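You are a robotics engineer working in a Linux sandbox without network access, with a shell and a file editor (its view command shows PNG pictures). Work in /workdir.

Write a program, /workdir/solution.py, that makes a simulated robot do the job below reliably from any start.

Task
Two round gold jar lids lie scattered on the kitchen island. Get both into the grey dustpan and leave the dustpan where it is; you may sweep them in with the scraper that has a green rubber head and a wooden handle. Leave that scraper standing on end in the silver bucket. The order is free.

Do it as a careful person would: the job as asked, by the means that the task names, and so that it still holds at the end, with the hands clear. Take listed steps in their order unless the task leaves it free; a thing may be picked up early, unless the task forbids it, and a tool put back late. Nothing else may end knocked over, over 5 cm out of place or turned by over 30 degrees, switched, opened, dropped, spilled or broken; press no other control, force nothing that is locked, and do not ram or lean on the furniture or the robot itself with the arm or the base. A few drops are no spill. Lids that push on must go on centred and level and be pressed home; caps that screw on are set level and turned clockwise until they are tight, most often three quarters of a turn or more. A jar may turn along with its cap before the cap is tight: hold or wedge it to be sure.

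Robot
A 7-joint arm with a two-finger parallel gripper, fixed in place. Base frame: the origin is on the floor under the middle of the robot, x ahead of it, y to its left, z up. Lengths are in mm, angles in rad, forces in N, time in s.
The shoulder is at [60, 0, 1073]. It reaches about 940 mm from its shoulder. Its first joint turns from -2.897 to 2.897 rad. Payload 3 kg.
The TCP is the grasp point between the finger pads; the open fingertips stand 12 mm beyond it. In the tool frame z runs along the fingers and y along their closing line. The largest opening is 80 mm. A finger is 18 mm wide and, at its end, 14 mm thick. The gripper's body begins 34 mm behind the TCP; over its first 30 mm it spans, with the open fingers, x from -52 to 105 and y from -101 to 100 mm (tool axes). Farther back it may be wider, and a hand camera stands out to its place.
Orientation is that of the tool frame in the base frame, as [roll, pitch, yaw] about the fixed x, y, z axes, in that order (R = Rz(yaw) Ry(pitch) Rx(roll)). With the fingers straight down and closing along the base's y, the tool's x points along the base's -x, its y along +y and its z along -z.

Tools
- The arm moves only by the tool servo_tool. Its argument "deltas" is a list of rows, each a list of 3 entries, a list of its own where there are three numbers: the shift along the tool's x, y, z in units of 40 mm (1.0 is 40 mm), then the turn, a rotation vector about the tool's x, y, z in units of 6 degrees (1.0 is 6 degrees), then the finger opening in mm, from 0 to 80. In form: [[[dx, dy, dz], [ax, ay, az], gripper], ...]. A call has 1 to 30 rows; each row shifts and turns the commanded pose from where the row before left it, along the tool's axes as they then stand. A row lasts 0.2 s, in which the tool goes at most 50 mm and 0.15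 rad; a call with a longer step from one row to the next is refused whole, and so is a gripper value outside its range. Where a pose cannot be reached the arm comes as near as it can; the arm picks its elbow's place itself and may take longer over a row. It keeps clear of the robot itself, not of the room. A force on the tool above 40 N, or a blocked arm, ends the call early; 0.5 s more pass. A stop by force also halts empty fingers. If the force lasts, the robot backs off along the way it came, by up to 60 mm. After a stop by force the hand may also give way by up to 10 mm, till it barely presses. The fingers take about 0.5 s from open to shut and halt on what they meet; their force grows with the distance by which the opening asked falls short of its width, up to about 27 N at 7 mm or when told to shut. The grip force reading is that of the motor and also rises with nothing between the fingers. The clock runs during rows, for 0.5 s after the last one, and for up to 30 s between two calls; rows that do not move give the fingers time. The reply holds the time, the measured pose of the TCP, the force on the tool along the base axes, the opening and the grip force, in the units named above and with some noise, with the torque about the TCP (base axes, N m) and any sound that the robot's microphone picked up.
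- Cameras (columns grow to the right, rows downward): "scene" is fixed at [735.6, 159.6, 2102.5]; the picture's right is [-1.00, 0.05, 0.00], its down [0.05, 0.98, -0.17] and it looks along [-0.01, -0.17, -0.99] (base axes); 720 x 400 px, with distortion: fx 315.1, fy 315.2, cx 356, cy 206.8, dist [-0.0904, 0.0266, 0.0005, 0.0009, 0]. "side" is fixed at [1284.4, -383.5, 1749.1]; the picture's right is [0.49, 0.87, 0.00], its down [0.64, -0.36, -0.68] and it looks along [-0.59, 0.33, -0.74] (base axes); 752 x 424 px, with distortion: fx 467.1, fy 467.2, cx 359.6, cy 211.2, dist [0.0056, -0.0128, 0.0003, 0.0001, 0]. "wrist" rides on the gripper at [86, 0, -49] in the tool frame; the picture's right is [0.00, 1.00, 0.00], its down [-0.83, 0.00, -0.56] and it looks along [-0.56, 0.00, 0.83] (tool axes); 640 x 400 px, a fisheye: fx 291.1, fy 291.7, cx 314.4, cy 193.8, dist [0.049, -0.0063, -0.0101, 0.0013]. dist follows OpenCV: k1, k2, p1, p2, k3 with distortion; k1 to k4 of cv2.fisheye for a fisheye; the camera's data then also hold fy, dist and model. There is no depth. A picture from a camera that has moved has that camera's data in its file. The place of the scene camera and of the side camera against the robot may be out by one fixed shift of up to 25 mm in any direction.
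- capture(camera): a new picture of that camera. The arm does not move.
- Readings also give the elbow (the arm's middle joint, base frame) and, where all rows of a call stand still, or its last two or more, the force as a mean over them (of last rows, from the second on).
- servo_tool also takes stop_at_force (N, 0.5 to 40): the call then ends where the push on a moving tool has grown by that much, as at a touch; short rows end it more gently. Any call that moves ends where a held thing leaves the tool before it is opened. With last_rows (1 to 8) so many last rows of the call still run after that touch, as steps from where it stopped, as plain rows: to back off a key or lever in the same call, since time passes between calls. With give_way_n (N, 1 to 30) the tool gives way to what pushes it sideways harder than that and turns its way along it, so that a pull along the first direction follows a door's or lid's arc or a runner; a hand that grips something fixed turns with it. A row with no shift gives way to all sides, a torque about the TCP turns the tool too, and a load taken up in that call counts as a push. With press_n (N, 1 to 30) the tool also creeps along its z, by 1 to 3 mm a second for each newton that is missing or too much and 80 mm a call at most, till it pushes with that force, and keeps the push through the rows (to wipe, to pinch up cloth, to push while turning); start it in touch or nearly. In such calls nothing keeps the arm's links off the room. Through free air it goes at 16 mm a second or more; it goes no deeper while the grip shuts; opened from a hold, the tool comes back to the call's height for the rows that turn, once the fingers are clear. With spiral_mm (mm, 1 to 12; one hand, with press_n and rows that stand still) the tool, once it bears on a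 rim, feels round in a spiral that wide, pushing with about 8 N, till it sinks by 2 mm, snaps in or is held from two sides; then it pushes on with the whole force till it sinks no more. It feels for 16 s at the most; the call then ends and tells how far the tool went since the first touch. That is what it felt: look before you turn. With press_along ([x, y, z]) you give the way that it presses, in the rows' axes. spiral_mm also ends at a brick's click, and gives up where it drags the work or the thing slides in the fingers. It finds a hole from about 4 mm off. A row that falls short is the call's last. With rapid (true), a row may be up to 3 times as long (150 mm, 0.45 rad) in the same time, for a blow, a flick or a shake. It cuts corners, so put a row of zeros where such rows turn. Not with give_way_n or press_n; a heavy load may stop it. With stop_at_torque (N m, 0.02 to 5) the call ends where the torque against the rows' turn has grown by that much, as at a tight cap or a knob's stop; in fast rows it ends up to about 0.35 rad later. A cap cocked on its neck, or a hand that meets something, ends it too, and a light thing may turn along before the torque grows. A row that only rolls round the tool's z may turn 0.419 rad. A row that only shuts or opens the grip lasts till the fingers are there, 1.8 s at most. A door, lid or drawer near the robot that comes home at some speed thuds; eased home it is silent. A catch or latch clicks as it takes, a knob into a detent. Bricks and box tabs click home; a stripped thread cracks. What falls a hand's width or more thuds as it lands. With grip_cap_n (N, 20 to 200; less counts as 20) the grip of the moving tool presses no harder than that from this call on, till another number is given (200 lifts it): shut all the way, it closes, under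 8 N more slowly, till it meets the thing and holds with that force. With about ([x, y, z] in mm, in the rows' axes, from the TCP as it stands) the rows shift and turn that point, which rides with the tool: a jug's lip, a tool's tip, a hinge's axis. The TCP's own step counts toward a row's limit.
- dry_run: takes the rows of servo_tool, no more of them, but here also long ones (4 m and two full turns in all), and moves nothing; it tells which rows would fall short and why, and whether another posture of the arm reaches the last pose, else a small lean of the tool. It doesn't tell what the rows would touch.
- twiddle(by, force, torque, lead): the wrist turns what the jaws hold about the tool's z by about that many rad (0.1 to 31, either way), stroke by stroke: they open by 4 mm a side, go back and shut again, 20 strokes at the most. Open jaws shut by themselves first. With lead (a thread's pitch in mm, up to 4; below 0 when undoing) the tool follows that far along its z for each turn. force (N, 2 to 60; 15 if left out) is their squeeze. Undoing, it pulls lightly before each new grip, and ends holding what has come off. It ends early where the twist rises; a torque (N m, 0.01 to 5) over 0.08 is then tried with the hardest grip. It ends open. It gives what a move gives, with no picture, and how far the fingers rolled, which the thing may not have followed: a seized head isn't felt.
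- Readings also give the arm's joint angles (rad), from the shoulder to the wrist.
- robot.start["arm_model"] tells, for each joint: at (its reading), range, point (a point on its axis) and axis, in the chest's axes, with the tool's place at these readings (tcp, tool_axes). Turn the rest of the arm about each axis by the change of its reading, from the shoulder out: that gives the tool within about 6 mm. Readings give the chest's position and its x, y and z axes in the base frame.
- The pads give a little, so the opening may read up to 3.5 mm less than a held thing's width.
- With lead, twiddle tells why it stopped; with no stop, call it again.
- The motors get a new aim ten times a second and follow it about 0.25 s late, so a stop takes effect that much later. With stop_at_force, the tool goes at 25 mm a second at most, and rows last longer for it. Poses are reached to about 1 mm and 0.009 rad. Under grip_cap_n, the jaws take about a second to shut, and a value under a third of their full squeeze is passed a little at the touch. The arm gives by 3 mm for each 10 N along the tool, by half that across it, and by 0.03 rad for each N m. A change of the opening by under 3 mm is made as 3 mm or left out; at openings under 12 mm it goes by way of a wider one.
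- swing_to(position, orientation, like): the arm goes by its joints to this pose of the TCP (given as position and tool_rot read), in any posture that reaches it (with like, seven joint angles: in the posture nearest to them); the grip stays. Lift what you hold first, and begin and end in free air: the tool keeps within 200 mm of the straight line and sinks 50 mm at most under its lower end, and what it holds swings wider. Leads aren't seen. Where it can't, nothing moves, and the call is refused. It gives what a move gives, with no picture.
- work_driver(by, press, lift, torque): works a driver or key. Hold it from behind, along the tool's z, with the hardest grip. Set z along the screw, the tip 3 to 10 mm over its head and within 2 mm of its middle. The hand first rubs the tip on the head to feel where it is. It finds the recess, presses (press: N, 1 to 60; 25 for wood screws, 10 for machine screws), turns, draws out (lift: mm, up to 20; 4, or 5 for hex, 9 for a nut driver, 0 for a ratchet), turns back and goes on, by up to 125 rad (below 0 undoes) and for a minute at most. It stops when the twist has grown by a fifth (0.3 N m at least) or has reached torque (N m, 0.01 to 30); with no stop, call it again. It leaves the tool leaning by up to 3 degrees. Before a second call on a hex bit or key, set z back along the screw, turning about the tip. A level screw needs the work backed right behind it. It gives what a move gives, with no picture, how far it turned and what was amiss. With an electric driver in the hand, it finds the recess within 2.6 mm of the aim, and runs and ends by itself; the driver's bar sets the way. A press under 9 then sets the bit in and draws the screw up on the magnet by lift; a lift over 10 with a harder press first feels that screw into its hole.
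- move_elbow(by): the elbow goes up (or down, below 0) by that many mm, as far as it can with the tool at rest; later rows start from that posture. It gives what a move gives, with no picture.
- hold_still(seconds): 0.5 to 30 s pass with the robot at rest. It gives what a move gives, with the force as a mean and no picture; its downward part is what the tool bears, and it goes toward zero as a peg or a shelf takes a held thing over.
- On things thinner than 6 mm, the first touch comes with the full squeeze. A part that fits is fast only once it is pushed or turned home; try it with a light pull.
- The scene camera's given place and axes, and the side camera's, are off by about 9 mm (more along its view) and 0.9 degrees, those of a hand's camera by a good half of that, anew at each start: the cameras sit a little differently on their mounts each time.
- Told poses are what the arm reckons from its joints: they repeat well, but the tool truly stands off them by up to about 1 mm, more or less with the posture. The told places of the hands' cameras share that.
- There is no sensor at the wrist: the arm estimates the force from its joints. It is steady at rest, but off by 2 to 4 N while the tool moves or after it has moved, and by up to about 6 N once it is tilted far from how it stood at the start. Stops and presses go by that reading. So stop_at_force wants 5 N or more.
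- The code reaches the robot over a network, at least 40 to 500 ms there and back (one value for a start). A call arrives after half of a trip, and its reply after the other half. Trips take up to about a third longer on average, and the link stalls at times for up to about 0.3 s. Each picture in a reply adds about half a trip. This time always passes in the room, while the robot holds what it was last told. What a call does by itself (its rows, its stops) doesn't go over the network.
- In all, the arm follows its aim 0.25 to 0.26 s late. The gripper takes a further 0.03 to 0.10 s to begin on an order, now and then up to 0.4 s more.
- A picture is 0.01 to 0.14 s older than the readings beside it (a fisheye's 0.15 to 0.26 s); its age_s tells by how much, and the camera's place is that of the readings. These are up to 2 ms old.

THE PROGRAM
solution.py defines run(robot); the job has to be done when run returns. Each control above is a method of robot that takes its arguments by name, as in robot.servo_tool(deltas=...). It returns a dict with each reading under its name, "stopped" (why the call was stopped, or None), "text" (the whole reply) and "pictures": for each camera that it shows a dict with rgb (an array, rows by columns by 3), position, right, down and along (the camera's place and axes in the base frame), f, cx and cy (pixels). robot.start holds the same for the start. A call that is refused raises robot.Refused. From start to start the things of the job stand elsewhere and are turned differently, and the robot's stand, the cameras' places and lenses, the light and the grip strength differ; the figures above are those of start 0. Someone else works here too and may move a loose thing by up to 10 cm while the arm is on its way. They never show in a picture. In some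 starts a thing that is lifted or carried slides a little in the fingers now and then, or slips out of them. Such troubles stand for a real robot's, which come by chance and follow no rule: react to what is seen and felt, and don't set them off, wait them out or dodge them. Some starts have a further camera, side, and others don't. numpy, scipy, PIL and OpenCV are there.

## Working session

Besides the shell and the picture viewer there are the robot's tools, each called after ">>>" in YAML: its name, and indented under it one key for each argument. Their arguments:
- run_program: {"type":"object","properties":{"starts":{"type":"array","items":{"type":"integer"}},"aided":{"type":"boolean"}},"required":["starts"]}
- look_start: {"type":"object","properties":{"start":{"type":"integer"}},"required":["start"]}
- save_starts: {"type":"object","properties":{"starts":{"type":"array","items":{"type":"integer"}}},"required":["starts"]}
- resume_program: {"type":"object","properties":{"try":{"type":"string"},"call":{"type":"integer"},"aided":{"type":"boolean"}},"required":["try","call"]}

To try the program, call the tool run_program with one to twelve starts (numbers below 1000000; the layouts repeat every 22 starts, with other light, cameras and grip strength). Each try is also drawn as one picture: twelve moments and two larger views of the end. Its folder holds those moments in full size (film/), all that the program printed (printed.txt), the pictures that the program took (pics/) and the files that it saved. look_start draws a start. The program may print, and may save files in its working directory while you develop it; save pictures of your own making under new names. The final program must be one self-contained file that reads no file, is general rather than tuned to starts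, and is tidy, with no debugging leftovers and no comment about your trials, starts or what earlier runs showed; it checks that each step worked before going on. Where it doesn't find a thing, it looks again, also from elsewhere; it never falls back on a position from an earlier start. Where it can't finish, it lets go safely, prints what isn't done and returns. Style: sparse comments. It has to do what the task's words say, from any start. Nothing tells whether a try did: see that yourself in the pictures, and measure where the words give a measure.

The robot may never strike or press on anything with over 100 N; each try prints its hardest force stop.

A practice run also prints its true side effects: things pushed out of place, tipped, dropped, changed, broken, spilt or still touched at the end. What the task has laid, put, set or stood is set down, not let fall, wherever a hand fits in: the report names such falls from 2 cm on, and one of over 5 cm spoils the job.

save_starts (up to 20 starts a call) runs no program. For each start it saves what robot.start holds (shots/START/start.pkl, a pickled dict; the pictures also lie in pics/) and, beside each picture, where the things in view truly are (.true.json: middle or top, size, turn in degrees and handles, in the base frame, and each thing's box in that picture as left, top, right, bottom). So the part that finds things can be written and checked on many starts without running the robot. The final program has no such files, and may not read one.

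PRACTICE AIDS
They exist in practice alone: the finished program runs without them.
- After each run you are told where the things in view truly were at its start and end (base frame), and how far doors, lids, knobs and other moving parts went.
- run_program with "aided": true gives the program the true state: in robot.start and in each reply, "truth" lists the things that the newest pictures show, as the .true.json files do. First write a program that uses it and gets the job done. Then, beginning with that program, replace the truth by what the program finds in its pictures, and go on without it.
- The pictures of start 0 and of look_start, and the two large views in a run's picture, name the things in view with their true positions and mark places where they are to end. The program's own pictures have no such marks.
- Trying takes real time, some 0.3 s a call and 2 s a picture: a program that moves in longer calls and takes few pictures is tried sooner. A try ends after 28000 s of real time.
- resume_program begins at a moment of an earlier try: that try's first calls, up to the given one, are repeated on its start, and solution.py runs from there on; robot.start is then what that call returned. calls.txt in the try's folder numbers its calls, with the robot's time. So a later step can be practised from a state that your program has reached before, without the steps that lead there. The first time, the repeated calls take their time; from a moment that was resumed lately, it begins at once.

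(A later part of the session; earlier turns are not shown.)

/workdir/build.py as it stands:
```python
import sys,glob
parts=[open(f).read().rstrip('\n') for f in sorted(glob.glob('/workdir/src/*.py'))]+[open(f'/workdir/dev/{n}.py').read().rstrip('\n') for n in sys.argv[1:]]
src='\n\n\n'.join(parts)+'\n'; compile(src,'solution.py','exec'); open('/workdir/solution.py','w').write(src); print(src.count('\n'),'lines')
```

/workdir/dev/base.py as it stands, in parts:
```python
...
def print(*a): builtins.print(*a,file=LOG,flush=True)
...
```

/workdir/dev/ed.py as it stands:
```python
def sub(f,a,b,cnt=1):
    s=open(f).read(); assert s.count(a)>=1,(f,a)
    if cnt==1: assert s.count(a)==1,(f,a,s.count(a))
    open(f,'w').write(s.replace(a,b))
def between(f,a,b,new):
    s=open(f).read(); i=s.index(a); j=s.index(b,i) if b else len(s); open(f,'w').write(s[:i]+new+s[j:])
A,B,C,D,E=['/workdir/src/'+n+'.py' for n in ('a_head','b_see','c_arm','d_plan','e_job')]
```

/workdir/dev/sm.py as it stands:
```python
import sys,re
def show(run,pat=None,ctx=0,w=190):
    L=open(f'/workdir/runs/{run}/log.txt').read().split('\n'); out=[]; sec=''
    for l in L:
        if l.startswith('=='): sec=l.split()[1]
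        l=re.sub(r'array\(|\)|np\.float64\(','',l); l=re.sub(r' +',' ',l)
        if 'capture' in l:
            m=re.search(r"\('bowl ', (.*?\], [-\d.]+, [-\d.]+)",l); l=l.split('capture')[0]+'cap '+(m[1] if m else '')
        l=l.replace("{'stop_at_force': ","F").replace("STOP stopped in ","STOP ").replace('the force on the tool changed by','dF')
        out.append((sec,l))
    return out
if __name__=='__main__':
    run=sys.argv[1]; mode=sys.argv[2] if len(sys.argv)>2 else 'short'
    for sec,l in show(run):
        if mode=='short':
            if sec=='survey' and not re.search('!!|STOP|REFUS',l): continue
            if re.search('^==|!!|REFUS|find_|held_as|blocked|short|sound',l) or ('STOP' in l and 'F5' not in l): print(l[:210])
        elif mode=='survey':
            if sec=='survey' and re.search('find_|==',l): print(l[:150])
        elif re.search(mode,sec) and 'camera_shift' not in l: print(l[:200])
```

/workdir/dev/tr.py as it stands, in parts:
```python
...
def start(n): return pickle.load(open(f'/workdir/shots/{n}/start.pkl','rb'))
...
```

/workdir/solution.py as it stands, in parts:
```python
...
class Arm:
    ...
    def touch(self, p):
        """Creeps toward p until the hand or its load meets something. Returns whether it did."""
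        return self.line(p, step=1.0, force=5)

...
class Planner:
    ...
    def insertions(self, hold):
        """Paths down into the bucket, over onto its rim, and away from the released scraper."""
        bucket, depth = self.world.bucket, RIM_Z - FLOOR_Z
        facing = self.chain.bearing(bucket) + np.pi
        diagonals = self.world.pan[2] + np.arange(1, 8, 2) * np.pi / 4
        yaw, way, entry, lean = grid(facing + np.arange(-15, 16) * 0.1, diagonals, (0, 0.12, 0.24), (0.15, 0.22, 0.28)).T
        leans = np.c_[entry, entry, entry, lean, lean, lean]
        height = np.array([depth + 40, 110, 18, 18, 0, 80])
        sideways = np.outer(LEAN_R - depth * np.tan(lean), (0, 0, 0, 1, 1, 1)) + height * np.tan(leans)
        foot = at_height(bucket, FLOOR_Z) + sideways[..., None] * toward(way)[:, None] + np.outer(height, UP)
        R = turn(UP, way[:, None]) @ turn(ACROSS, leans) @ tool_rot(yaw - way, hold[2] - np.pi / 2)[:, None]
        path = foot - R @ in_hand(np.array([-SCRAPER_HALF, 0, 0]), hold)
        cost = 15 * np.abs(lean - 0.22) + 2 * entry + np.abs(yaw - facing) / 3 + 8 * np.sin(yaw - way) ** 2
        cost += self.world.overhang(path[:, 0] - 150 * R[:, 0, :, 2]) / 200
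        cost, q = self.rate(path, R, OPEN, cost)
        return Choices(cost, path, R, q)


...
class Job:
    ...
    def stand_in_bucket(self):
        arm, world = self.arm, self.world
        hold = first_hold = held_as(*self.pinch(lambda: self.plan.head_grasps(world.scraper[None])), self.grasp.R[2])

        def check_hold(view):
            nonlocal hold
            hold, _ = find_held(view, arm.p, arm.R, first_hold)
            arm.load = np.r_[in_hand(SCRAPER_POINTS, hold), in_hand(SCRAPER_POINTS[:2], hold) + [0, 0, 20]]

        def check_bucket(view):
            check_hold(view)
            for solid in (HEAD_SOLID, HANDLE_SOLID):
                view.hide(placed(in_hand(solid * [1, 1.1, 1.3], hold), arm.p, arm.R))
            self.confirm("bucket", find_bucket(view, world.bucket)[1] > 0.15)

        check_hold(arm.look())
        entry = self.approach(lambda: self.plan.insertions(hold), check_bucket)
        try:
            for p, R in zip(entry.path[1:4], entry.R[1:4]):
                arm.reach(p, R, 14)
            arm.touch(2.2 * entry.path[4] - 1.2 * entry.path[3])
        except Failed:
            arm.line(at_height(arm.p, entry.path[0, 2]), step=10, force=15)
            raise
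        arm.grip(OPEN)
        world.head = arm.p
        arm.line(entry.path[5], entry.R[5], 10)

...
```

>>> run_program:
  starts: [4,10,11,15,18,21,8,6,27,31,34,38]
  aided: true

```text
start 4: the program ran to its end; ended at 328 s after 157 calls; force stops 0; side effects: none; picture: runs/018_start4/film.png
truly, at the start (base frame, mm): salsa jar lid middle [670.0, 140.0, 922.0], turned -90.0 degrees; dustpan middle [382.0, 250.0, 947.0], turned 0.0 degrees; pesto jar lid middle [720.0, 230.0, 922.0], turned -90.0 degrees; bowl scraper middle [809.0, 335.0, 919.0], turned -5.0 degrees; ice bucket top [910.0, 180.0, 919.0], turned -90.0 degrees; napkin pack middle [390.0, 600.0, 997.0], turned -78.0 degrees; napkin holder middle [390.0, 600.0, 981.0], turned -78.0 degrees; bouquet middle [689.0, 592.0, 1227.0], turned -90.0 degrees; pen middle [620.0, 420.0, 919.0], turned -15.0 degrees; flower vase middle [670.0, 590.0, 1025.0], turned -90.0 degrees
truly, at the end (base frame, mm): salsa jar lid middle [454.0, 264.0, 927.0], turned -127.0 degrees; dustpan middle [382.0, 250.0, 947.0], turned 0.0 degrees; pesto jar lid middle [417.0, 195.0, 926.0], turned 83.0 degrees; bowl scraper middle [860.0, 131.0, 1052.0], turned -128.0 degrees; ice bucket top [909.0, 178.0, 919.0], turned -92.0 degrees; ice bucket middle [909.0, 178.0, 1000.0], turned -92.0 degrees
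truly, parts that move: bag clip jaw turns from 0 (shut) to 20 (open) degrees: -0 at the start, -0 to -0 on the way, -0 at the end
Trying again: it slipped out of the fingers.
Both lids lie in the dustpan and the scraper stands in the bucket.

start 10: the program ran to its end; ended at 246 s after 122 calls; force stops 0; side effects: none; picture: runs/018_start10/film.png
truly, at the start (base frame, mm): salsa jar lid middle [670.0, 140.0, 922.0], turned -90.0 degrees; dustpan middle [382.0, 250.0, 947.0], turned 0.0 degrees; pesto jar lid middle [720.0, 230.0, 922.0], turned -90.0 degrees; bowl scraper middle [819.0, 327.0, 919.0], turned 178.0 degrees; ice bucket top [910.0, 180.0, 919.0], turned -90.0 degrees; napkin pack middle [390.0, 600.0, 997.0], turned -78.0 degrees; napkin holder middle [390.0, 600.0, 981.0], turned -78.0 degrees; pen middle [620.0, 420.0, 919.0], turned -15.0 degrees; bouquet middle [689.0, 592.0, 1227.0], turned -90.0 degrees; flower vase middle [670.0, 590.0, 1025.0], turned -90.0 degrees
truly, at the end (base frame, mm): salsa jar lid middle [455.0, 269.0, 927.0], turned -112.0 degrees; dustpan middle [382.0, 250.0, 947.0], turned 0.0 degrees; pesto jar lid middle [418.0, 201.0, 926.0], turned 83.0 degrees; bowl scraper middle [859.0, 127.0, 1056.0], turned -130.0 degrees; ice bucket top [909.0, 178.0, 919.0], turned -91.0 degrees; ice bucket middle [909.0, 178.0, 1000.0], turned -91.0 degrees
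truly, parts that move: bag clip jaw turns from 0 (shut) to 20 (open) degrees: -0 at the start, -0 to -0 on the way, -0 at the end
Trying again: it slipped out of the fingers.
Both lids lie in the dustpan and the scraper stands in the bucket.

start 11: the program ran to its end; ended at 187 s after 97 calls; force stops 0; side effects: none; picture: runs/018_start11/film.png
truly, at the start (base frame, mm): salsa jar lid middle [670.0, 90.0, 922.0], turned -90.0 degrees; dustpan middle [382.0, 200.0, 947.0], turned 0.0 degrees; pesto jar lid middle [720.0, 180.0, 922.0], turned -90.0 degrees; bowl scraper middle [833.0, 277.0, 919.0], turned -173.0 degrees; ice bucket top [910.0, 130.0, 919.0], turned -90.0 degrees
truly, at the end (base frame, mm): salsa jar lid middle [456.0, 179.0, 927.0], turned -67.0 degrees; dustpan middle [382.0, 200.0, 947.0], turned 0.0 degrees; pesto jar lid middle [457.0, 267.0, 927.0], turned 0.0 degrees; bowl scraper middle [859.0, 80.0, 1056.0], turned -127.0 degrees; ice bucket top [910.0, 130.0, 919.0], turned -90.0 degrees; ice bucket middle [910.0, 130.0, 1000.0], turned -90.0 degrees
truly, parts that move: bag clip jaw turns from 0 (shut) to 20 (open) degrees: -0 at the start, -0 to -0 on the way, -0 at the end
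Both lids lie in the dustpan and the scraper stands in the bucket.

start 15: the program ran to its end; ended at 251 s after 123 calls; force stops 0; side effects: none; picture: runs/018_start15/film.png
truly, at the start (base frame, mm): salsa jar lid middle [740.0, 30.0, 922.0], turned -180.0 degrees; dustpan middle [850.0, 318.0, 947.0], turned -90.0 degrees; pesto jar lid middle [830.0, -20.0, 922.0], turned -180.0 degrees; bowl scraper middle [940.0, -101.0, 919.0], turned -180.0 degrees; ice bucket top [780.0, -210.0, 919.0], turned -180.0 degrees; far bar stool middle [569.0, -340.0, 541.0], turned 90.0 degrees
truly, at the end (base frame, mm): salsa jar lid middle [793.0, 263.0, 926.0], turned 140.0 degrees; dustpan middle [850.0, 318.0, 947.0], turned -90.0 degrees; pesto jar lid middle [883.0, 241.0, 927.0], turned -60.0 degrees; bowl scraper middle [729.0, -161.0, 1054.0], turned 134.0 degrees; ice bucket top [779.0, -209.0, 919.0], turned -180.0 degrees; ice bucket middle [779.0, -209.0, 1000.0], turned -180.0 degrees
truly, parts that move: bag clip jaw turns from 0 (shut) to 20 (open) degrees: -0 at the start, -0 to -0 on the way, -0 at the end
Both lids lie in the dustpan and the scraper stands in the bucket.

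start 18: the program ran to its end; ended at 254 s after 125 calls; force stops 0; side effects: none; picture: runs/018_start18/film.png
truly, at the start (base frame, mm): salsa jar lid middle [670.0, 140.0, 922.0], turned -90.0 degrees; dustpan middle [382.0, 250.0, 947.0], turned 0.0 degrees; pesto jar lid middle [720.0, 230.0, 922.0], turned -90.0 degrees; bowl scraper middle [853.0, 348.0, 919.0], turned 168.0 degrees; ice bucket top [910.0, 180.0, 919.0], turned -90.0 degrees
truly, at the end (base frame, mm): salsa jar lid middle [452.0, 265.0, 926.0], turned -124.0 degrees; dustpan middle [382.0, 250.0, 947.0], turned 0.0 degrees; pesto jar lid middle [457.0, 174.0, 927.0], turned 121.0 degrees; bowl scraper middle [856.0, 127.0, 1054.0], turned -130.0 degrees; ice bucket top [908.0, 174.0, 919.0], turned -95.0 degrees
truly, parts that move: bag clip jaw turns from 0 (shut) to 20 (open) degrees: -0 at the start, -0 to -0 on the way, -0 at the end
Both lids lie in the dustpan and the scraper stands in the bucket.

start 21: the program ran to its end; ended at 306 s after 139 calls; force stops 0; side effects: none; picture: runs/018_start21/film.png
truly, at the start (base frame, mm): salsa jar lid middle [670.0, 140.0, 922.0], turned -90.0 degrees; dustpan middle [382.0, 250.0, 947.0], turned 0.0 degrees; pesto jar lid middle [720.0, 230.0, 922.0], turned -90.0 degrees; bowl scraper middle [801.0, 340.0, 919.0], turned -90.0 degrees; ice bucket top [910.0, 180.0, 919.0], turned -90.0 degrees; near bar stool middle [500.0, -31.0, 541.0], turned 180.0 degrees
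truly, at the end (base frame, mm): salsa jar lid middle [455.0, 224.0, 927.0], turned -68.0 degrees; dustpan middle [382.0, 250.0, 947.0], turned 0.0 degrees; pesto jar lid middle [457.0, 315.0, 927.0], turned 45.0 degrees; bowl scraper middle [858.0, 127.0, 1056.0], turned -132.0 degrees; ice bucket top [909.0, 177.0, 919.0], turned -92.0 degrees
truly, parts that move: bag clip jaw turns from 0 (shut) to 20 (open) degrees: -0 at the start, -0 to -0 on the way, -0 at the end
Both lids lie in the dustpan and the scraper stands in the bucket.

start 8: the program ran to its end; ended at 399 s after 175 calls; force stops 0; side effects: none; picture: runs/018_start8/film.png
truly, at the start (base frame, mm): salsa jar lid middle [740.0, 30.0, 922.0], turned 180.0 degrees; dustpan middle [850.0, 318.0, 947.0], turned -90.0 degrees; pesto jar lid middle [830.0, -20.0, 922.0], turned 180.0 degrees; bowl scraper middle [920.0, -10.0, 919.0], turned -91.0 degrees; ice bucket top [780.0, -210.0, 919.0], turned 180.0 degrees; far bar stool middle [569.0, -340.0, 541.0], turned 90.0 degrees
truly, at the end (base frame, mm): salsa jar lid middle [793.0, 263.0, 926.0], turned -157.0 degrees; dustpan middle [850.0, 318.0, 947.0], turned -90.0 degrees; pesto jar lid middle [880.0, 241.0, 927.0], turned -97.0 degrees; bowl scraper middle [731.0, -162.0, 1053.0], turned 136.0 degrees; ice bucket top [779.0, -209.0, 919.0], turned -179.0 degrees; ice bucket middle [779.0, -209.0, 1000.0], turned -179.0 degrees
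truly, parts that move: bag clip jaw turns from 0 (shut) to 20 (open) degrees: -0 at the start, -0 to -0 on the way, -0 at the end
Both lids lie in the dustpan and the scraper stands in the bucket.

start 6: the program ran to its end; ended at 267 s after 130 calls; force stops 0; side effects: none; picture: runs/018_start6/film.png
truly, at the start (base frame, mm): salsa jar lid middle [375.0, 573.0, 922.0], turned -45.0 degrees; dustpan middle [93.0, 447.0, 947.0], turned 45.0 degrees; pesto jar lid middle [346.0, 672.0, 922.0], turned -45.0 degrees; bowl scraper middle [395.0, 897.0, 919.0], turned -148.0 degrees; ice bucket top [516.0, 771.0, 919.0], turned -45.0 degrees; napkin pack middle [-148.0, 700.0, 997.0], turned -33.0 degrees; napkin holder middle [-148.0, 700.0, 981.0], turned -33.0 degrees
truly, at the end (base frame, mm): salsa jar lid middle [165.0, 477.0, 926.0], turned -55.0 degrees; dustpan middle [93.0, 447.0, 947.0], turned 45.0 degrees; pesto jar lid middle [99.0, 542.0, 926.0], turned 60.0 degrees; bowl scraper middle [513.0, 701.0, 1051.0], turned -79.0 degrees; ice bucket top [517.0, 767.0, 919.0], turned -48.0 degrees
truly, parts that move: bag clip jaw turns from 0 (shut) to 20 (open) degrees: -0 at the start, -0 to -0 on the way, -0 at the end
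Both lids lie in the dustpan and the scraper stands in the bucket.

start 27: the program ran to its end; ended at 233 s after 105 calls; force stops 0; side effects: none; picture: runs/018_start27/film.png
truly, at the start (base frame, mm): salsa jar lid middle [670.0, 190.0, 922.0], turned -90.0 degrees; dustpan middle [382.0, 300.0, 947.0], turned 0.0 degrees; pesto jar lid middle [720.0, 280.0, 922.0], turned -90.0 degrees; bowl scraper middle [783.0, 390.0, 919.0], turned 175.0 degrees; ice bucket top [910.0, 230.0, 919.0], turned -90.0 degrees
truly, at the end (base frame, mm): salsa jar lid middle [456.0, 317.0, 927.0], turned -125.0 degrees; dustpan middle [382.0, 300.0, 947.0], turned 0.0 degrees; pesto jar lid middle [455.0, 225.0, 927.0], turned 125.0 degrees; bowl scraper middle [858.0, 177.0, 1055.0], turned -129.0 degrees; ice bucket top [909.0, 227.0, 919.0], turned -92.0 degrees
truly, parts that move: bag clip jaw turns from 0 (shut) to 20 (open) degrees: -0 at the start, -0 to -0 on the way, -0 at the end
Both lids lie in the dustpan and the scraper stands in the bucket.

start 31: the program ran to its end; ended at 221 s after 100 calls; force stops 0; side effects: none; picture: runs/018_start31/film.png
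truly, at the start (base frame, mm): salsa jar lid middle [670.0, 190.0, 922.0], turned -90.0 degrees; dustpan middle [382.0, 300.0, 947.0], turned 0.0 degrees; pesto jar lid middle [720.0, 280.0, 922.0], turned -90.0 degrees; bowl scraper middle [711.0, 392.0, 919.0], turned -180.0 degrees; ice bucket top [910.0, 230.0, 919.0], turned -90.0 degrees
truly, at the end (base frame, mm): salsa jar lid middle [453.0, 273.0, 926.0], turned -82.0 degrees; dustpan middle [382.0, 300.0, 947.0], turned 0.0 degrees; pesto jar lid middle [455.0, 364.0, 927.0], turned 15.0 degrees; bowl scraper middle [859.0, 179.0, 1054.0], turned -127.0 degrees; ice bucket top [909.0, 228.0, 919.0], turned -91.0 degrees
truly, parts that move: bag clip jaw turns from 0 (shut) to 20 (open) degrees: -0 at the start, -0 to -0 on the way, -0 at the end
Both lids lie in the dustpan and the scraper stands in the bucket.

start 34: the program ran to its end; ended at 228 s after 123 calls; force stops 0; side effects: none; picture: runs/018_start34/film.png
truly, at the start (base frame, mm): salsa jar lid middle [375.0, 573.0, 922.0], turned -45.0 degrees; dustpan middle [93.0, 447.0, 947.0], turned 45.0 degrees; pesto jar lid middle [346.0, 672.0, 922.0], turned -45.0 degrees; bowl scraper middle [288.0, 767.0, 919.0], turned -134.0 degrees
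truly, at the end (base frame, mm): salsa jar lid middle [165.0, 478.0, 927.0], turned -37.0 degrees; dustpan middle [93.0, 447.0, 947.0], turned 45.0 degrees; pesto jar lid middle [100.0, 542.0, 927.0], turned 60.0 degrees; bowl scraper middle [514.0, 696.0, 1052.0], turned -83.0 degrees
truly, parts that move: bag clip jaw turns from 0 (shut) to 20 (open) degrees: -0 at the start, -0 to -0 on the way, -0 at the end
Trying again: it slipped out of the fingers.
Both lids lie in the dustpan and the scraper stands in the bucket.

start 38: the program ran to its end; ended at 288 s after 126 calls; force stops 0; side effects: none; picture: runs/018_start38/film.png
truly, at the start (base frame, mm): salsa jar lid middle [670.0, 140.0, 922.0], turned -90.0 degrees; dustpan middle [382.0, 250.0, 947.0], turned 0.0 degrees; pesto jar lid middle [720.0, 230.0, 922.0], turned -90.0 degrees; bowl scraper middle [855.0, 358.0, 919.0], turned 167.0 degrees; ice bucket top [910.0, 180.0, 919.0], turned -90.0 degrees
truly, at the end (base frame, mm): salsa jar lid middle [455.0, 265.0, 927.0], turned -113.0 degrees; dustpan middle [382.0, 250.0, 947.0], turned 0.0 degrees; pesto jar lid middle [413.0, 197.0, 926.0], turned 98.0 degrees; bowl scraper middle [861.0, 131.0, 1053.0], turned -131.0 degrees; ice bucket top [909.0, 178.0, 919.0], turned -91.0 degrees
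truly, parts that move: bag clip jaw turns from 0 (shut) to 20 (open) degrees: -0 at the start, -0 to -0 on the way, -0 at the end
Both lids lie in the dustpan and the scraper stands in the bucket.
```

View /workdir/runs/018_start18/film.png

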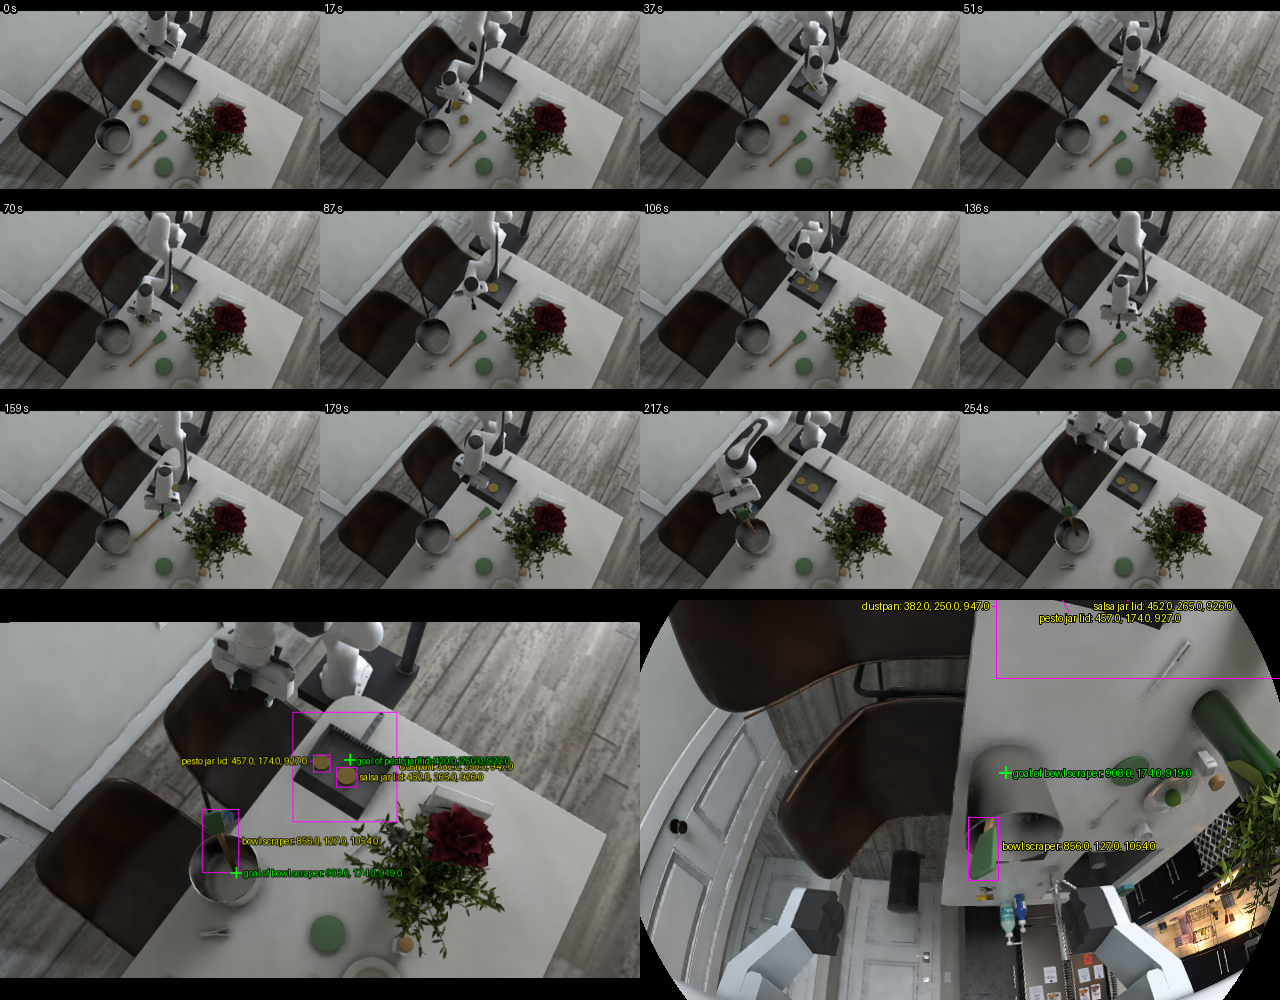

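```bash
cd /workdir; for s in 4 10 11 15 18 21 8 6 27 31 34 38; do echo "--- $s"; python dev/sm.py 018_start$s stand_in | tail -7 | sed 's/q \[.*\]//' | cut -c1-130 | grep -v "^ #[0-9]* servo [0-9]* {}"; done; for s in 4 10 34; do python dev/sm.py 018_start$s short | grep -B3 -A6 "left the tool"; done
```

```text
--- 4
 #145 servo 19 F6} t 300.1 p [881.3, 142.6, 1170.9] F [-0.8, 4.0, -0.5] gap 46.1  
 #146 servo 15 F6} t 304.2 p [829.9, 90.5, 1165.4] F [-0.2, 3.2, -1.8] gap 46.1  
 #147 servo 30 F5} t 310.8 p [833.8, 93.8, 1140.0] F [-0.2, 2.9, -0.8] gap 46.1  STOP row 30: dF as much as was asked; the command
 #148 cap [860.0, 131.0, 1052.0], -128.0, 110
 #150 cap [860.0, 131.0, 1052.0], -128.0, 110
--- 10
 #110 servo 19 F6} t 218.2 p [883.4, 148.4, 1173.6] F [1.4, 0.2, 0.8] gap 47.3  
 #111 servo 15 F6} t 222.0 p [833.9, 96.4, 1169.7] F [3.1, 0.0, -2.3] gap 47.3  
 #112 servo 30 F5} t 226.9 p [836.3, 99.2, 1152.1] F [1.7, -1.7, 1.0] gap 47.3  STOP row 21: dF as much as was asked; the commande
 #113 cap [858.0, 128.0, 1056.0], -132.0, 104
 #115 cap [859.0, 127.0, 1056.0], -130.0, 104
--- 11
 #85 servo 19 F6} t 160.4 p [885.4, 103.9, 1177.1] F [-1.6, 0.3, -0.5] gap 48.1  
 #86 servo 15 F6} t 164.0 p [834.0, 52.2, 1172.3] F [-0.5, 0.4, -0.3] gap 48.1  
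 #87 servo 30 F5} t 169.2 p [836.2, 53.9, 1154.5] F [-1.1, 1.3, 1.2] gap 48.1  STOP row 23: dF as much as was asked; the commanded
 #88 cap [858.0, 82.0, 1056.0], -131.0, 104
 #90 cap [859.0, 80.0, 1056.0], -127.0, 105
--- 15
 #108 servo 19 F6} t 220.7 p [770.1, -202.5, 1166.3] F [2.7, -2.0, 0.0] gap 46.2  
 #109 servo 21 F6} t 225.5 p [697.6, -132.9, 1159.9] F [4.0, -3.2, 0.0] gap 46.2  
 #110 servo 30 F5} t 230.1 p [699.5, -134.7, 1143.7] F [3.3, -1.0, 2.0] gap 46.2  STOP row 20: dF as much as was asked; the comman
 #111 cap [729.0, -163.0, 1054.0], 135.0, 107
 #113 cap [729.0, -161.0, 1054.0], 134.0, 108
--- 18
 #110 servo 19 F6} t 221.3 p [878.6, 144.2, 1178.1] F [-2.0, -5.8, -3.6] gap 47.9  
 #111 servo 15 F6} t 224.9 p [828.2, 92.4, 1171.1] F [-1.2, -4.5, -2.5] gap 47.9  
 #112 servo 30 F5} t 230.7 p [831.3, 94.7, 1150.5] F [-0.4, -4.7, -2.5] gap 47.9  STOP row 26: dF as much as was asked; the comman
 #113 cap [856.0, 127.0, 1054.0], -130.0, 107
 #115 cap [856.0, 127.0, 1054.0], -130.0, 107
--- 21
 #125 servo 19 F6} t 274.9 p [881.7, 147.0, 1179.2] F [-3.9, -2.3, -2.4] gap 48.4  
 #126 servo 15 F6} t 278.6 p [830.5, 97.2, 1173.8] F [-3.3, -1.4, -1.2] gap 48.4  
 #127 servo 30 F5} t 284.4 p [833.0, 99.2, 1154.9] F [-1.3, -2.3, -1.6] gap 48.4  STOP row 26: dF as much as was asked; the comman
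 #128 cap [857.0, 128.0, 1056.0], -134.0, 104
 #130 cap [858.0, 127.0, 1056.0], -132.0, 105
--- 8
 #162 servo 19 F6} t 368.5 p [768.5, -202.7, 1181.9] F [-1.6, 1.7, -1.3] gap 48.5  
 #163 servo 21 F6} t 373.5 p [694.2, -129.6, 1173.2] F [-1.3, -1.2, -0.4] gap 48.5  
 #164 servo 30 F5} t 379.7 p [697.9, -132.5, 1150.5] F [0.4, 0.9, 1.5] gap 48.5  STOP row 28: dF as much as was asked; the command
 #165 cap [730.0, -162.0, 1053.0], 137.0, 109
 #167 cap [731.0, -162.0, 1053.0], 136.0, 109
--- 6
 #115 servo 15 F6} t 237.4 p [515.5, 651.2, 1168.6] F [5.5, 2.6, 1.2] gap 46.9  
 #116 servo 30 F5} t 244.0 p [516.4, 656.6, 1142.6] F [5.6, 1.0, 5.4] gap 46.9  
 #117 servo 12 F5} t 245.6 p [516.6, 656.5, 1142.5] F [5.3, 0.8, 2.0] gap 46.9  STOP row 5: dF as much as was asked; the commanded
 #118 cap [509.0, 703.0, 1052.0], -84.0, 110
 #120 cap [513.0, 701.0, 1051.0], -79.0, 112
--- 27
 #91 servo 9 F6} t 200.7 p [832.9, 146.3, 1167.0] F [-0.6, 1.6, 2.9] gap 45.8  
 #92 servo 30 F5} t 207.6 p [837.1, 150.6, 1137.7] F [-0.6, 1.7, 3.8] gap 44.2  
 #93 servo 11 F5} t 209.2 p [837.3, 150.6, 1137.7] F [-0.6, 0.6, 3.5] gap 44.2  STOP row 4: dF as much as was asked; the commanded
 #94 cap [858.0, 179.0, 1055.0], -131.0, 105
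 #96 cap [858.0, 177.0, 1055.0], -129.0, 106
--- 31
 #84 servo 19 F6} t 183.7 p [883.3, 199.8, 1175.2] F [-1.9, -0.3, -1.1] gap 47.9  
 #85 servo 15 F6} t 187.5 p [832.1, 147.4, 1171.3] F [0.8, 0.2, -1.0] gap 47.9  
 #86 servo 30 F5} t 193.2 p [835.1, 150.1, 1150.5] F [-1.0, -1.5, 0.2] gap 47.9  STOP row 24: dF as much as was asked; the command
 #87 cap [858.0, 182.0, 1055.0], -131.0, 106
 #89 cap [859.0, 179.0, 1054.0], -127.0, 107
--- 34
 #108 servo 19 F6} t 194.5 p [519.2, 721.6, 1172.5] F [-1.7, 4.3, 5.0] gap 46.4  
 #109 servo 15 F6} t 198.0 p [517.9, 650.5, 1166.1] F [-1.2, 5.7, 5.0] gap 46.4  
 #110 servo 30 F5} t 204.4 p [518.1, 655.2, 1141.7] F [-1.7, 4.4, 7.1] gap 46.4  STOP row 29: dF as much as was asked; the command
 #111 cap [511.0, 698.0, 1053.0], -85.0, 109
 #113 cap [514.0, 696.0, 1052.0], -83.0, 110
--- 38
 #111 servo 19 F6} t 254.6 p [877.3, 144.8, 1179.8] F [-1.6, 0.5, 1.2] gap 48.4  
 #112 servo 15 F6} t 258.5 p [826.7, 93.0, 1176.1] F [0.0, 2.5, -0.1] gap 48.4  
 #113 servo 30 F5} t 263.3 p [829.5, 95.8, 1158.3] F [-1.5, 1.3, 0.5] gap 48.4  STOP row 20: dF as much as was asked; the commande
 #114 cap [858.0, 130.0, 1062.0], -132.0, 109
 #116 cap [861.0, 131.0, 1053.0], -131.0, 110
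 find_lip [[556.88, 253.3 , 0.01], 0.87]
== lay_elsewhere 
 find_scraper [[811. , 333.62, 6.2 ], 0.95]
 #76 servo 9 {} t 158.7 p [813.0, 333.3, 976.3] F [-1.3, 0.5, 0.0] gap 0.0 q [ 0.42 0.82 0.04 1.18 -0.32 0.81 -2.43] STOP row 7: the held thing left the tool; the commanded pose is now the measured one 
!! Failed in lay_elsewhere it slipped out of the fingers
== let_go []
== lay_elsewhere 
 find_scraper [[807.48, 332.41, 6.23], 0.96]
== stand_in_bucket []
 find_scraper [[649.17, 243.85, 4.97], 0.84]
 find_lip [[555.27, 257.51, 0.03], 0.86]
== stand_in_bucket []
 find_scraper [[817.34, 327.54, 3.11], 0.81]
 #72 servo 9 {} t 147.5 p [714.2, 331.3, 976.3] F [-0.2, -0.6, -1.8] gap 0.0 q [ 0.5 0.52 -0.01 1.68 -0.28 0.64 0.72] STOP row 7: the held thing left the tool; the commanded pose is now the measured one 
!! Failed in stand_in_bucket it slipped out of the fingers
== let_go []
== stand_in_bucket []
 find_scraper [[814.98, 327.84, 3.11], 0.81]
 held_as [-93.21 45.1 0.35]
 find_held [[-90.93, 45.25, 0.36], 15469.99]
 find_lip [[219.9 , 557.71, 0.75], 0.87]
== stand_in_bucket []
 find_scraper [[286.42, 764.03, 3.95], 0.83]
 #71 servo 9 {} t 131.0 p [214.4, 690.1, 961.3] F [0.5, 1.4, 0.9] gap 2.7 q [ 1.35 0.47 0.02 1.79 -0.35 0.6 0.82] STOP row 5: the held thing left the tool; the commanded pose is now the measured one 
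!! Failed in stand_in_bucket it slipped out of the fingers
== let_go []
== stand_in_bucket []
 find_scraper [[286.89, 764.5 , 3.94], 0.87]
 held_as [-97.55 30.59 0.2 ]
 find_held [[-98.97, 31.82, 0.2 ], 15916.79]
```

```bash
cd /workdir/dev; cat > /tmp/e4.py <<'EOF'
import sys; sys.path.insert(0,'/workdir/dev')
from ed import *
sub(D,"[depth + 40, 110, 18, 18, 0, 80]","[depth + 40, 110, 12, 12, 0, 80]")
sub(E,"arm.touch(2.2 * entry.path[4] - 1.2 * entry.path[3])","arm.touch(entry.path[4] + 2.5 * (entry.path[4] - entry.path[3]))")
EOF
python /tmp/e4.py; python - <<'EOF'
import pickle
print({pickle.load(open(f'/workdir/shots/{n}/start.pkl','rb'))['finger_gap'] for n in range(40)})
EOF
cd ..; python build.py; awk 'length>120{print FILENAME":"FNR": "length}' src/*.py | wc -l;  awk 'length>120{print FILENAME":"FNR": "$0}' src/*.py; python -m pyflakes solution.py 2>&1 | head
```

```text
{80.0, 80.1, 79.9}
1086 lines
37
src/b_see.py:84: HEAD_EDGE = np.r_[edge((132, 26, 8), (62, 19, 8), 5), edge((140, 6, 8), (140, 18, 8), 2), edge((57, 15, 8), (57, 13, 8), 1)]
src/b_see.py:105:     marks = np.array([[9, 49.5, z, 0, -1, 0] for z in (-3, 0, 3, 6, 9)] + [[x, 49.5, -5, 0, 0, 1] for x in (-7, -4, -1, 2, 5, 7)]
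src/b_see.py:106:                      + [[9, 54.5, z, 0, 1, 0] for z in (-2, 2, 6, 9)] + [[9, y, 11, 0, 0, 1] for y in (43, 46, 48, 51, 53)])
src/b_see.py:147:         return (head + handle) / 4 + np.minimum(head, handle) / 2 - (0 if near is None else apart(middle(heads), near) / 600)
src/b_see.py:234:     change, value = climb(lambda changes: np.array([match(c) for c in changes]), seeds, (3, 1.5, 0.04), keep=3, rounds=8)
src/c_arm.py:14: PALM = np.r_[grid((-35, 0, 35), np.linspace(-102, 102, 11), (-36, -68, -100)), grid((-52,), (-40, 0, 40), (-42, -70, -100)),
src/c_arm.py:15:              grid((55, 80, 103), (-25, 0, 25), (-52, -88)), grid((70,), (-25, 25), (-42,)), grid((-25, 25), (-95, 95), (-130,))]
src/c_arm.py:105:         rows = [[(shift / count / 40).tolist(), (np.degrees(twist) / count / 6).tolist(), self.opening] for shift in shifts]
src/c_arm.py:126:             self.read(self.robot.swing_to(position=p.tolist(), orientation=Rot.from_matrix(R).as_euler("xyz").tolist(), like=q.tolist()))
src/d_plan.py:42:         i, j = np.moveaxis(np.clip((points[..., :2] + self.SPAN) / self.CELL + 0.5, 0, len(self.cells) - 1).astype(int), -1, 0)
src/d_plan.py:47:         corners = [at_height(place, 0) + FLOOR_R * toward(np.arange(8) * np.pi / 4) for place in (self.bucket, self.vase) if place is not None]
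src/d_plan.py:48:         corners += [from_local(grid((0, -PAN_DEPTH), (-PAN_HALF, PAN_HALF), (0,)), self.pan)] if self.pan is not None else []
src/d_plan.py:64:         head = outside(NECK - x, x - SCRAPER_HALF, np.abs(y) - scraper_width(np.maximum(x, NECK)) / 2, z - SCRAPER_THICK)
src/d_plan.py:77:             gaps.append(outside(apart(points, self.bucket) - np.interp(z, (COUNTER, RIM_Z), (FLOOR_R, RIM_R)), z - RIM_Z) - 8)
src/d_plan.py:85:             sides = outside(np.abs(np.abs(y) - PAN_HALF - 5) - 12, x, -PAN_DEPTH - x, h - PAN_WALL * ramp(-x, 0, PAN_SLOPE))
src/d_plan.py:96:     WAYPOINTS = ((35, 0, 0), (80, 0, 0), (80, 100, 0), (170, 0, 0), (170, 100, 0), (270, 60, 0), (270, 180, 0), (380, 160, 0),
src/d_plan.py:134:         """Postures that lead from start to goal, by way of raised and drawn-in ones where needed; none if it is blocked."""
src/d_plan.py:140:             q, reached = self.chain.solve(p + lift * UP - inward * toward(bearing) + aside * toward(bearing + np.pi / 2), R, ends)
src/d_plan.py:184:         spots = np.stack([np.c_[np.full(len(x), 20), y, np.full(len(x), self.CARRY)], np.c_[x / 2, y, np.full(len(x), self.CARRY)],
src/d_plan.py:186:         path = from_local(spots.reshape(-1, 3), pan).reshape(spots.shape) + height * UP - ((R @ PINCH) * [1, 1, 0])[:, None]
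src/d_plan.py:206:         p = at_height(at_height(poses, 0) + along[:, None] * toward(poses[..., 2]) - R @ PINCH, COUNTER + 1 + tip_depth(tilt))
src/d_plan.py:219:         k, along, flip, tilt = grid(np.arange(len(poses)), (115, 90, 35, 5, -25), (0, np.pi), (-0.8, -0.6, -0.4, -0.2, 0, 0.25, 0.45)).T
src/d_plan.py:220:         return self.pinches(poses[k.astype(int)], along, flip, tilt, self.DETOUR + np.abs(along - 50) / 50 + np.abs(tilt))
src/d_plan.py:250:             grasps.cost[k] += self.rests(spots, grasps.at(k)).cost.min() if rank < 16 and grasps.cost[k] < np.inf else np.inf
src/d_plan.py:254:         """Paths on which the shut fingers press on the scraper and draw it to where it can be grasped, or nearer to that."""
src/d_plan.py:262:         head, other = (grasps(ends).cost.reshape(len(ends), -1).min(1) for grasps in (self.head_grasps, self.any_grasps))
src/d_plan.py:265:         along, yaw, tilt, roll = grid((115, 95, 75, 30, -10, -60, -110), np.arange(24) * np.pi / 12, np.arange(-0.8, 0.55, 0.13), np.arange(-2, 3) * 0.13).T
src/d_plan.py:271:         p = at_height(at_height(pose, 0) + along[:, None] * toward(pose[2]) - contact, COUNTER + SCRAPER_THICK + depth.max(1))
src/d_plan.py:285:         yaw, way, entry, lean = grid(facing + np.arange(-15, 16) * 0.1, diagonals, (0, 0.12, 0.24), (0.15, 0.22, 0.28)).T
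src/d_plan.py:310:         self.fields = dict(extra, cost=cost, path=path, q=q, R=np.broadcast_to(R[:, None] if R.ndim == 3 else R, path.shape + (3,)))
src/e_job.py:7:     FINDERS = (("pan", find_pan, 0.65), ("bucket", find_bucket, 0.38), ("vase", find_vase, 0.36), ("scraper", find_scraper, 0.45))
src/e_job.py:22:             postures = np.linspace(arm.q, end, int(np.abs((end - arm.q) * [1, 1, 1, 1, 0.6, 0.6, 0.5]).max() / stride) + 2)[1:]
src/e_job.py:51:                     unmoved = earlier[name] is not None and apart(pose, earlier[name]) < 10 and np.all(np.abs(wrap(pose - earlier[name])[2:]) < 0.04)
src/e_job.py:76:         return [f"{missing} of the lids not seen in the dustpan"] * (missing > 0) + ["scraper not seen standing in the bucket"] * (self.world.head is None)
src/e_job.py:79:         """Goes to the start of the best move, looks from there and plans anew, until the move starts where the hand is."""
src/e_job.py:209:             steps += [(plan.relays(pose, spots).cost.min(), lambda: self.lay_elsewhere(spots)), (plan.drags().cost.min() + 2, self.drag)]
src/e_job.py:251:     print("Not done: " + "; ".join(job.undone()) + "." if job.undone() else "Both lids lie in the dustpan and the scraper stands in the bucket.")
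python3.13: No module named pyflakes
```

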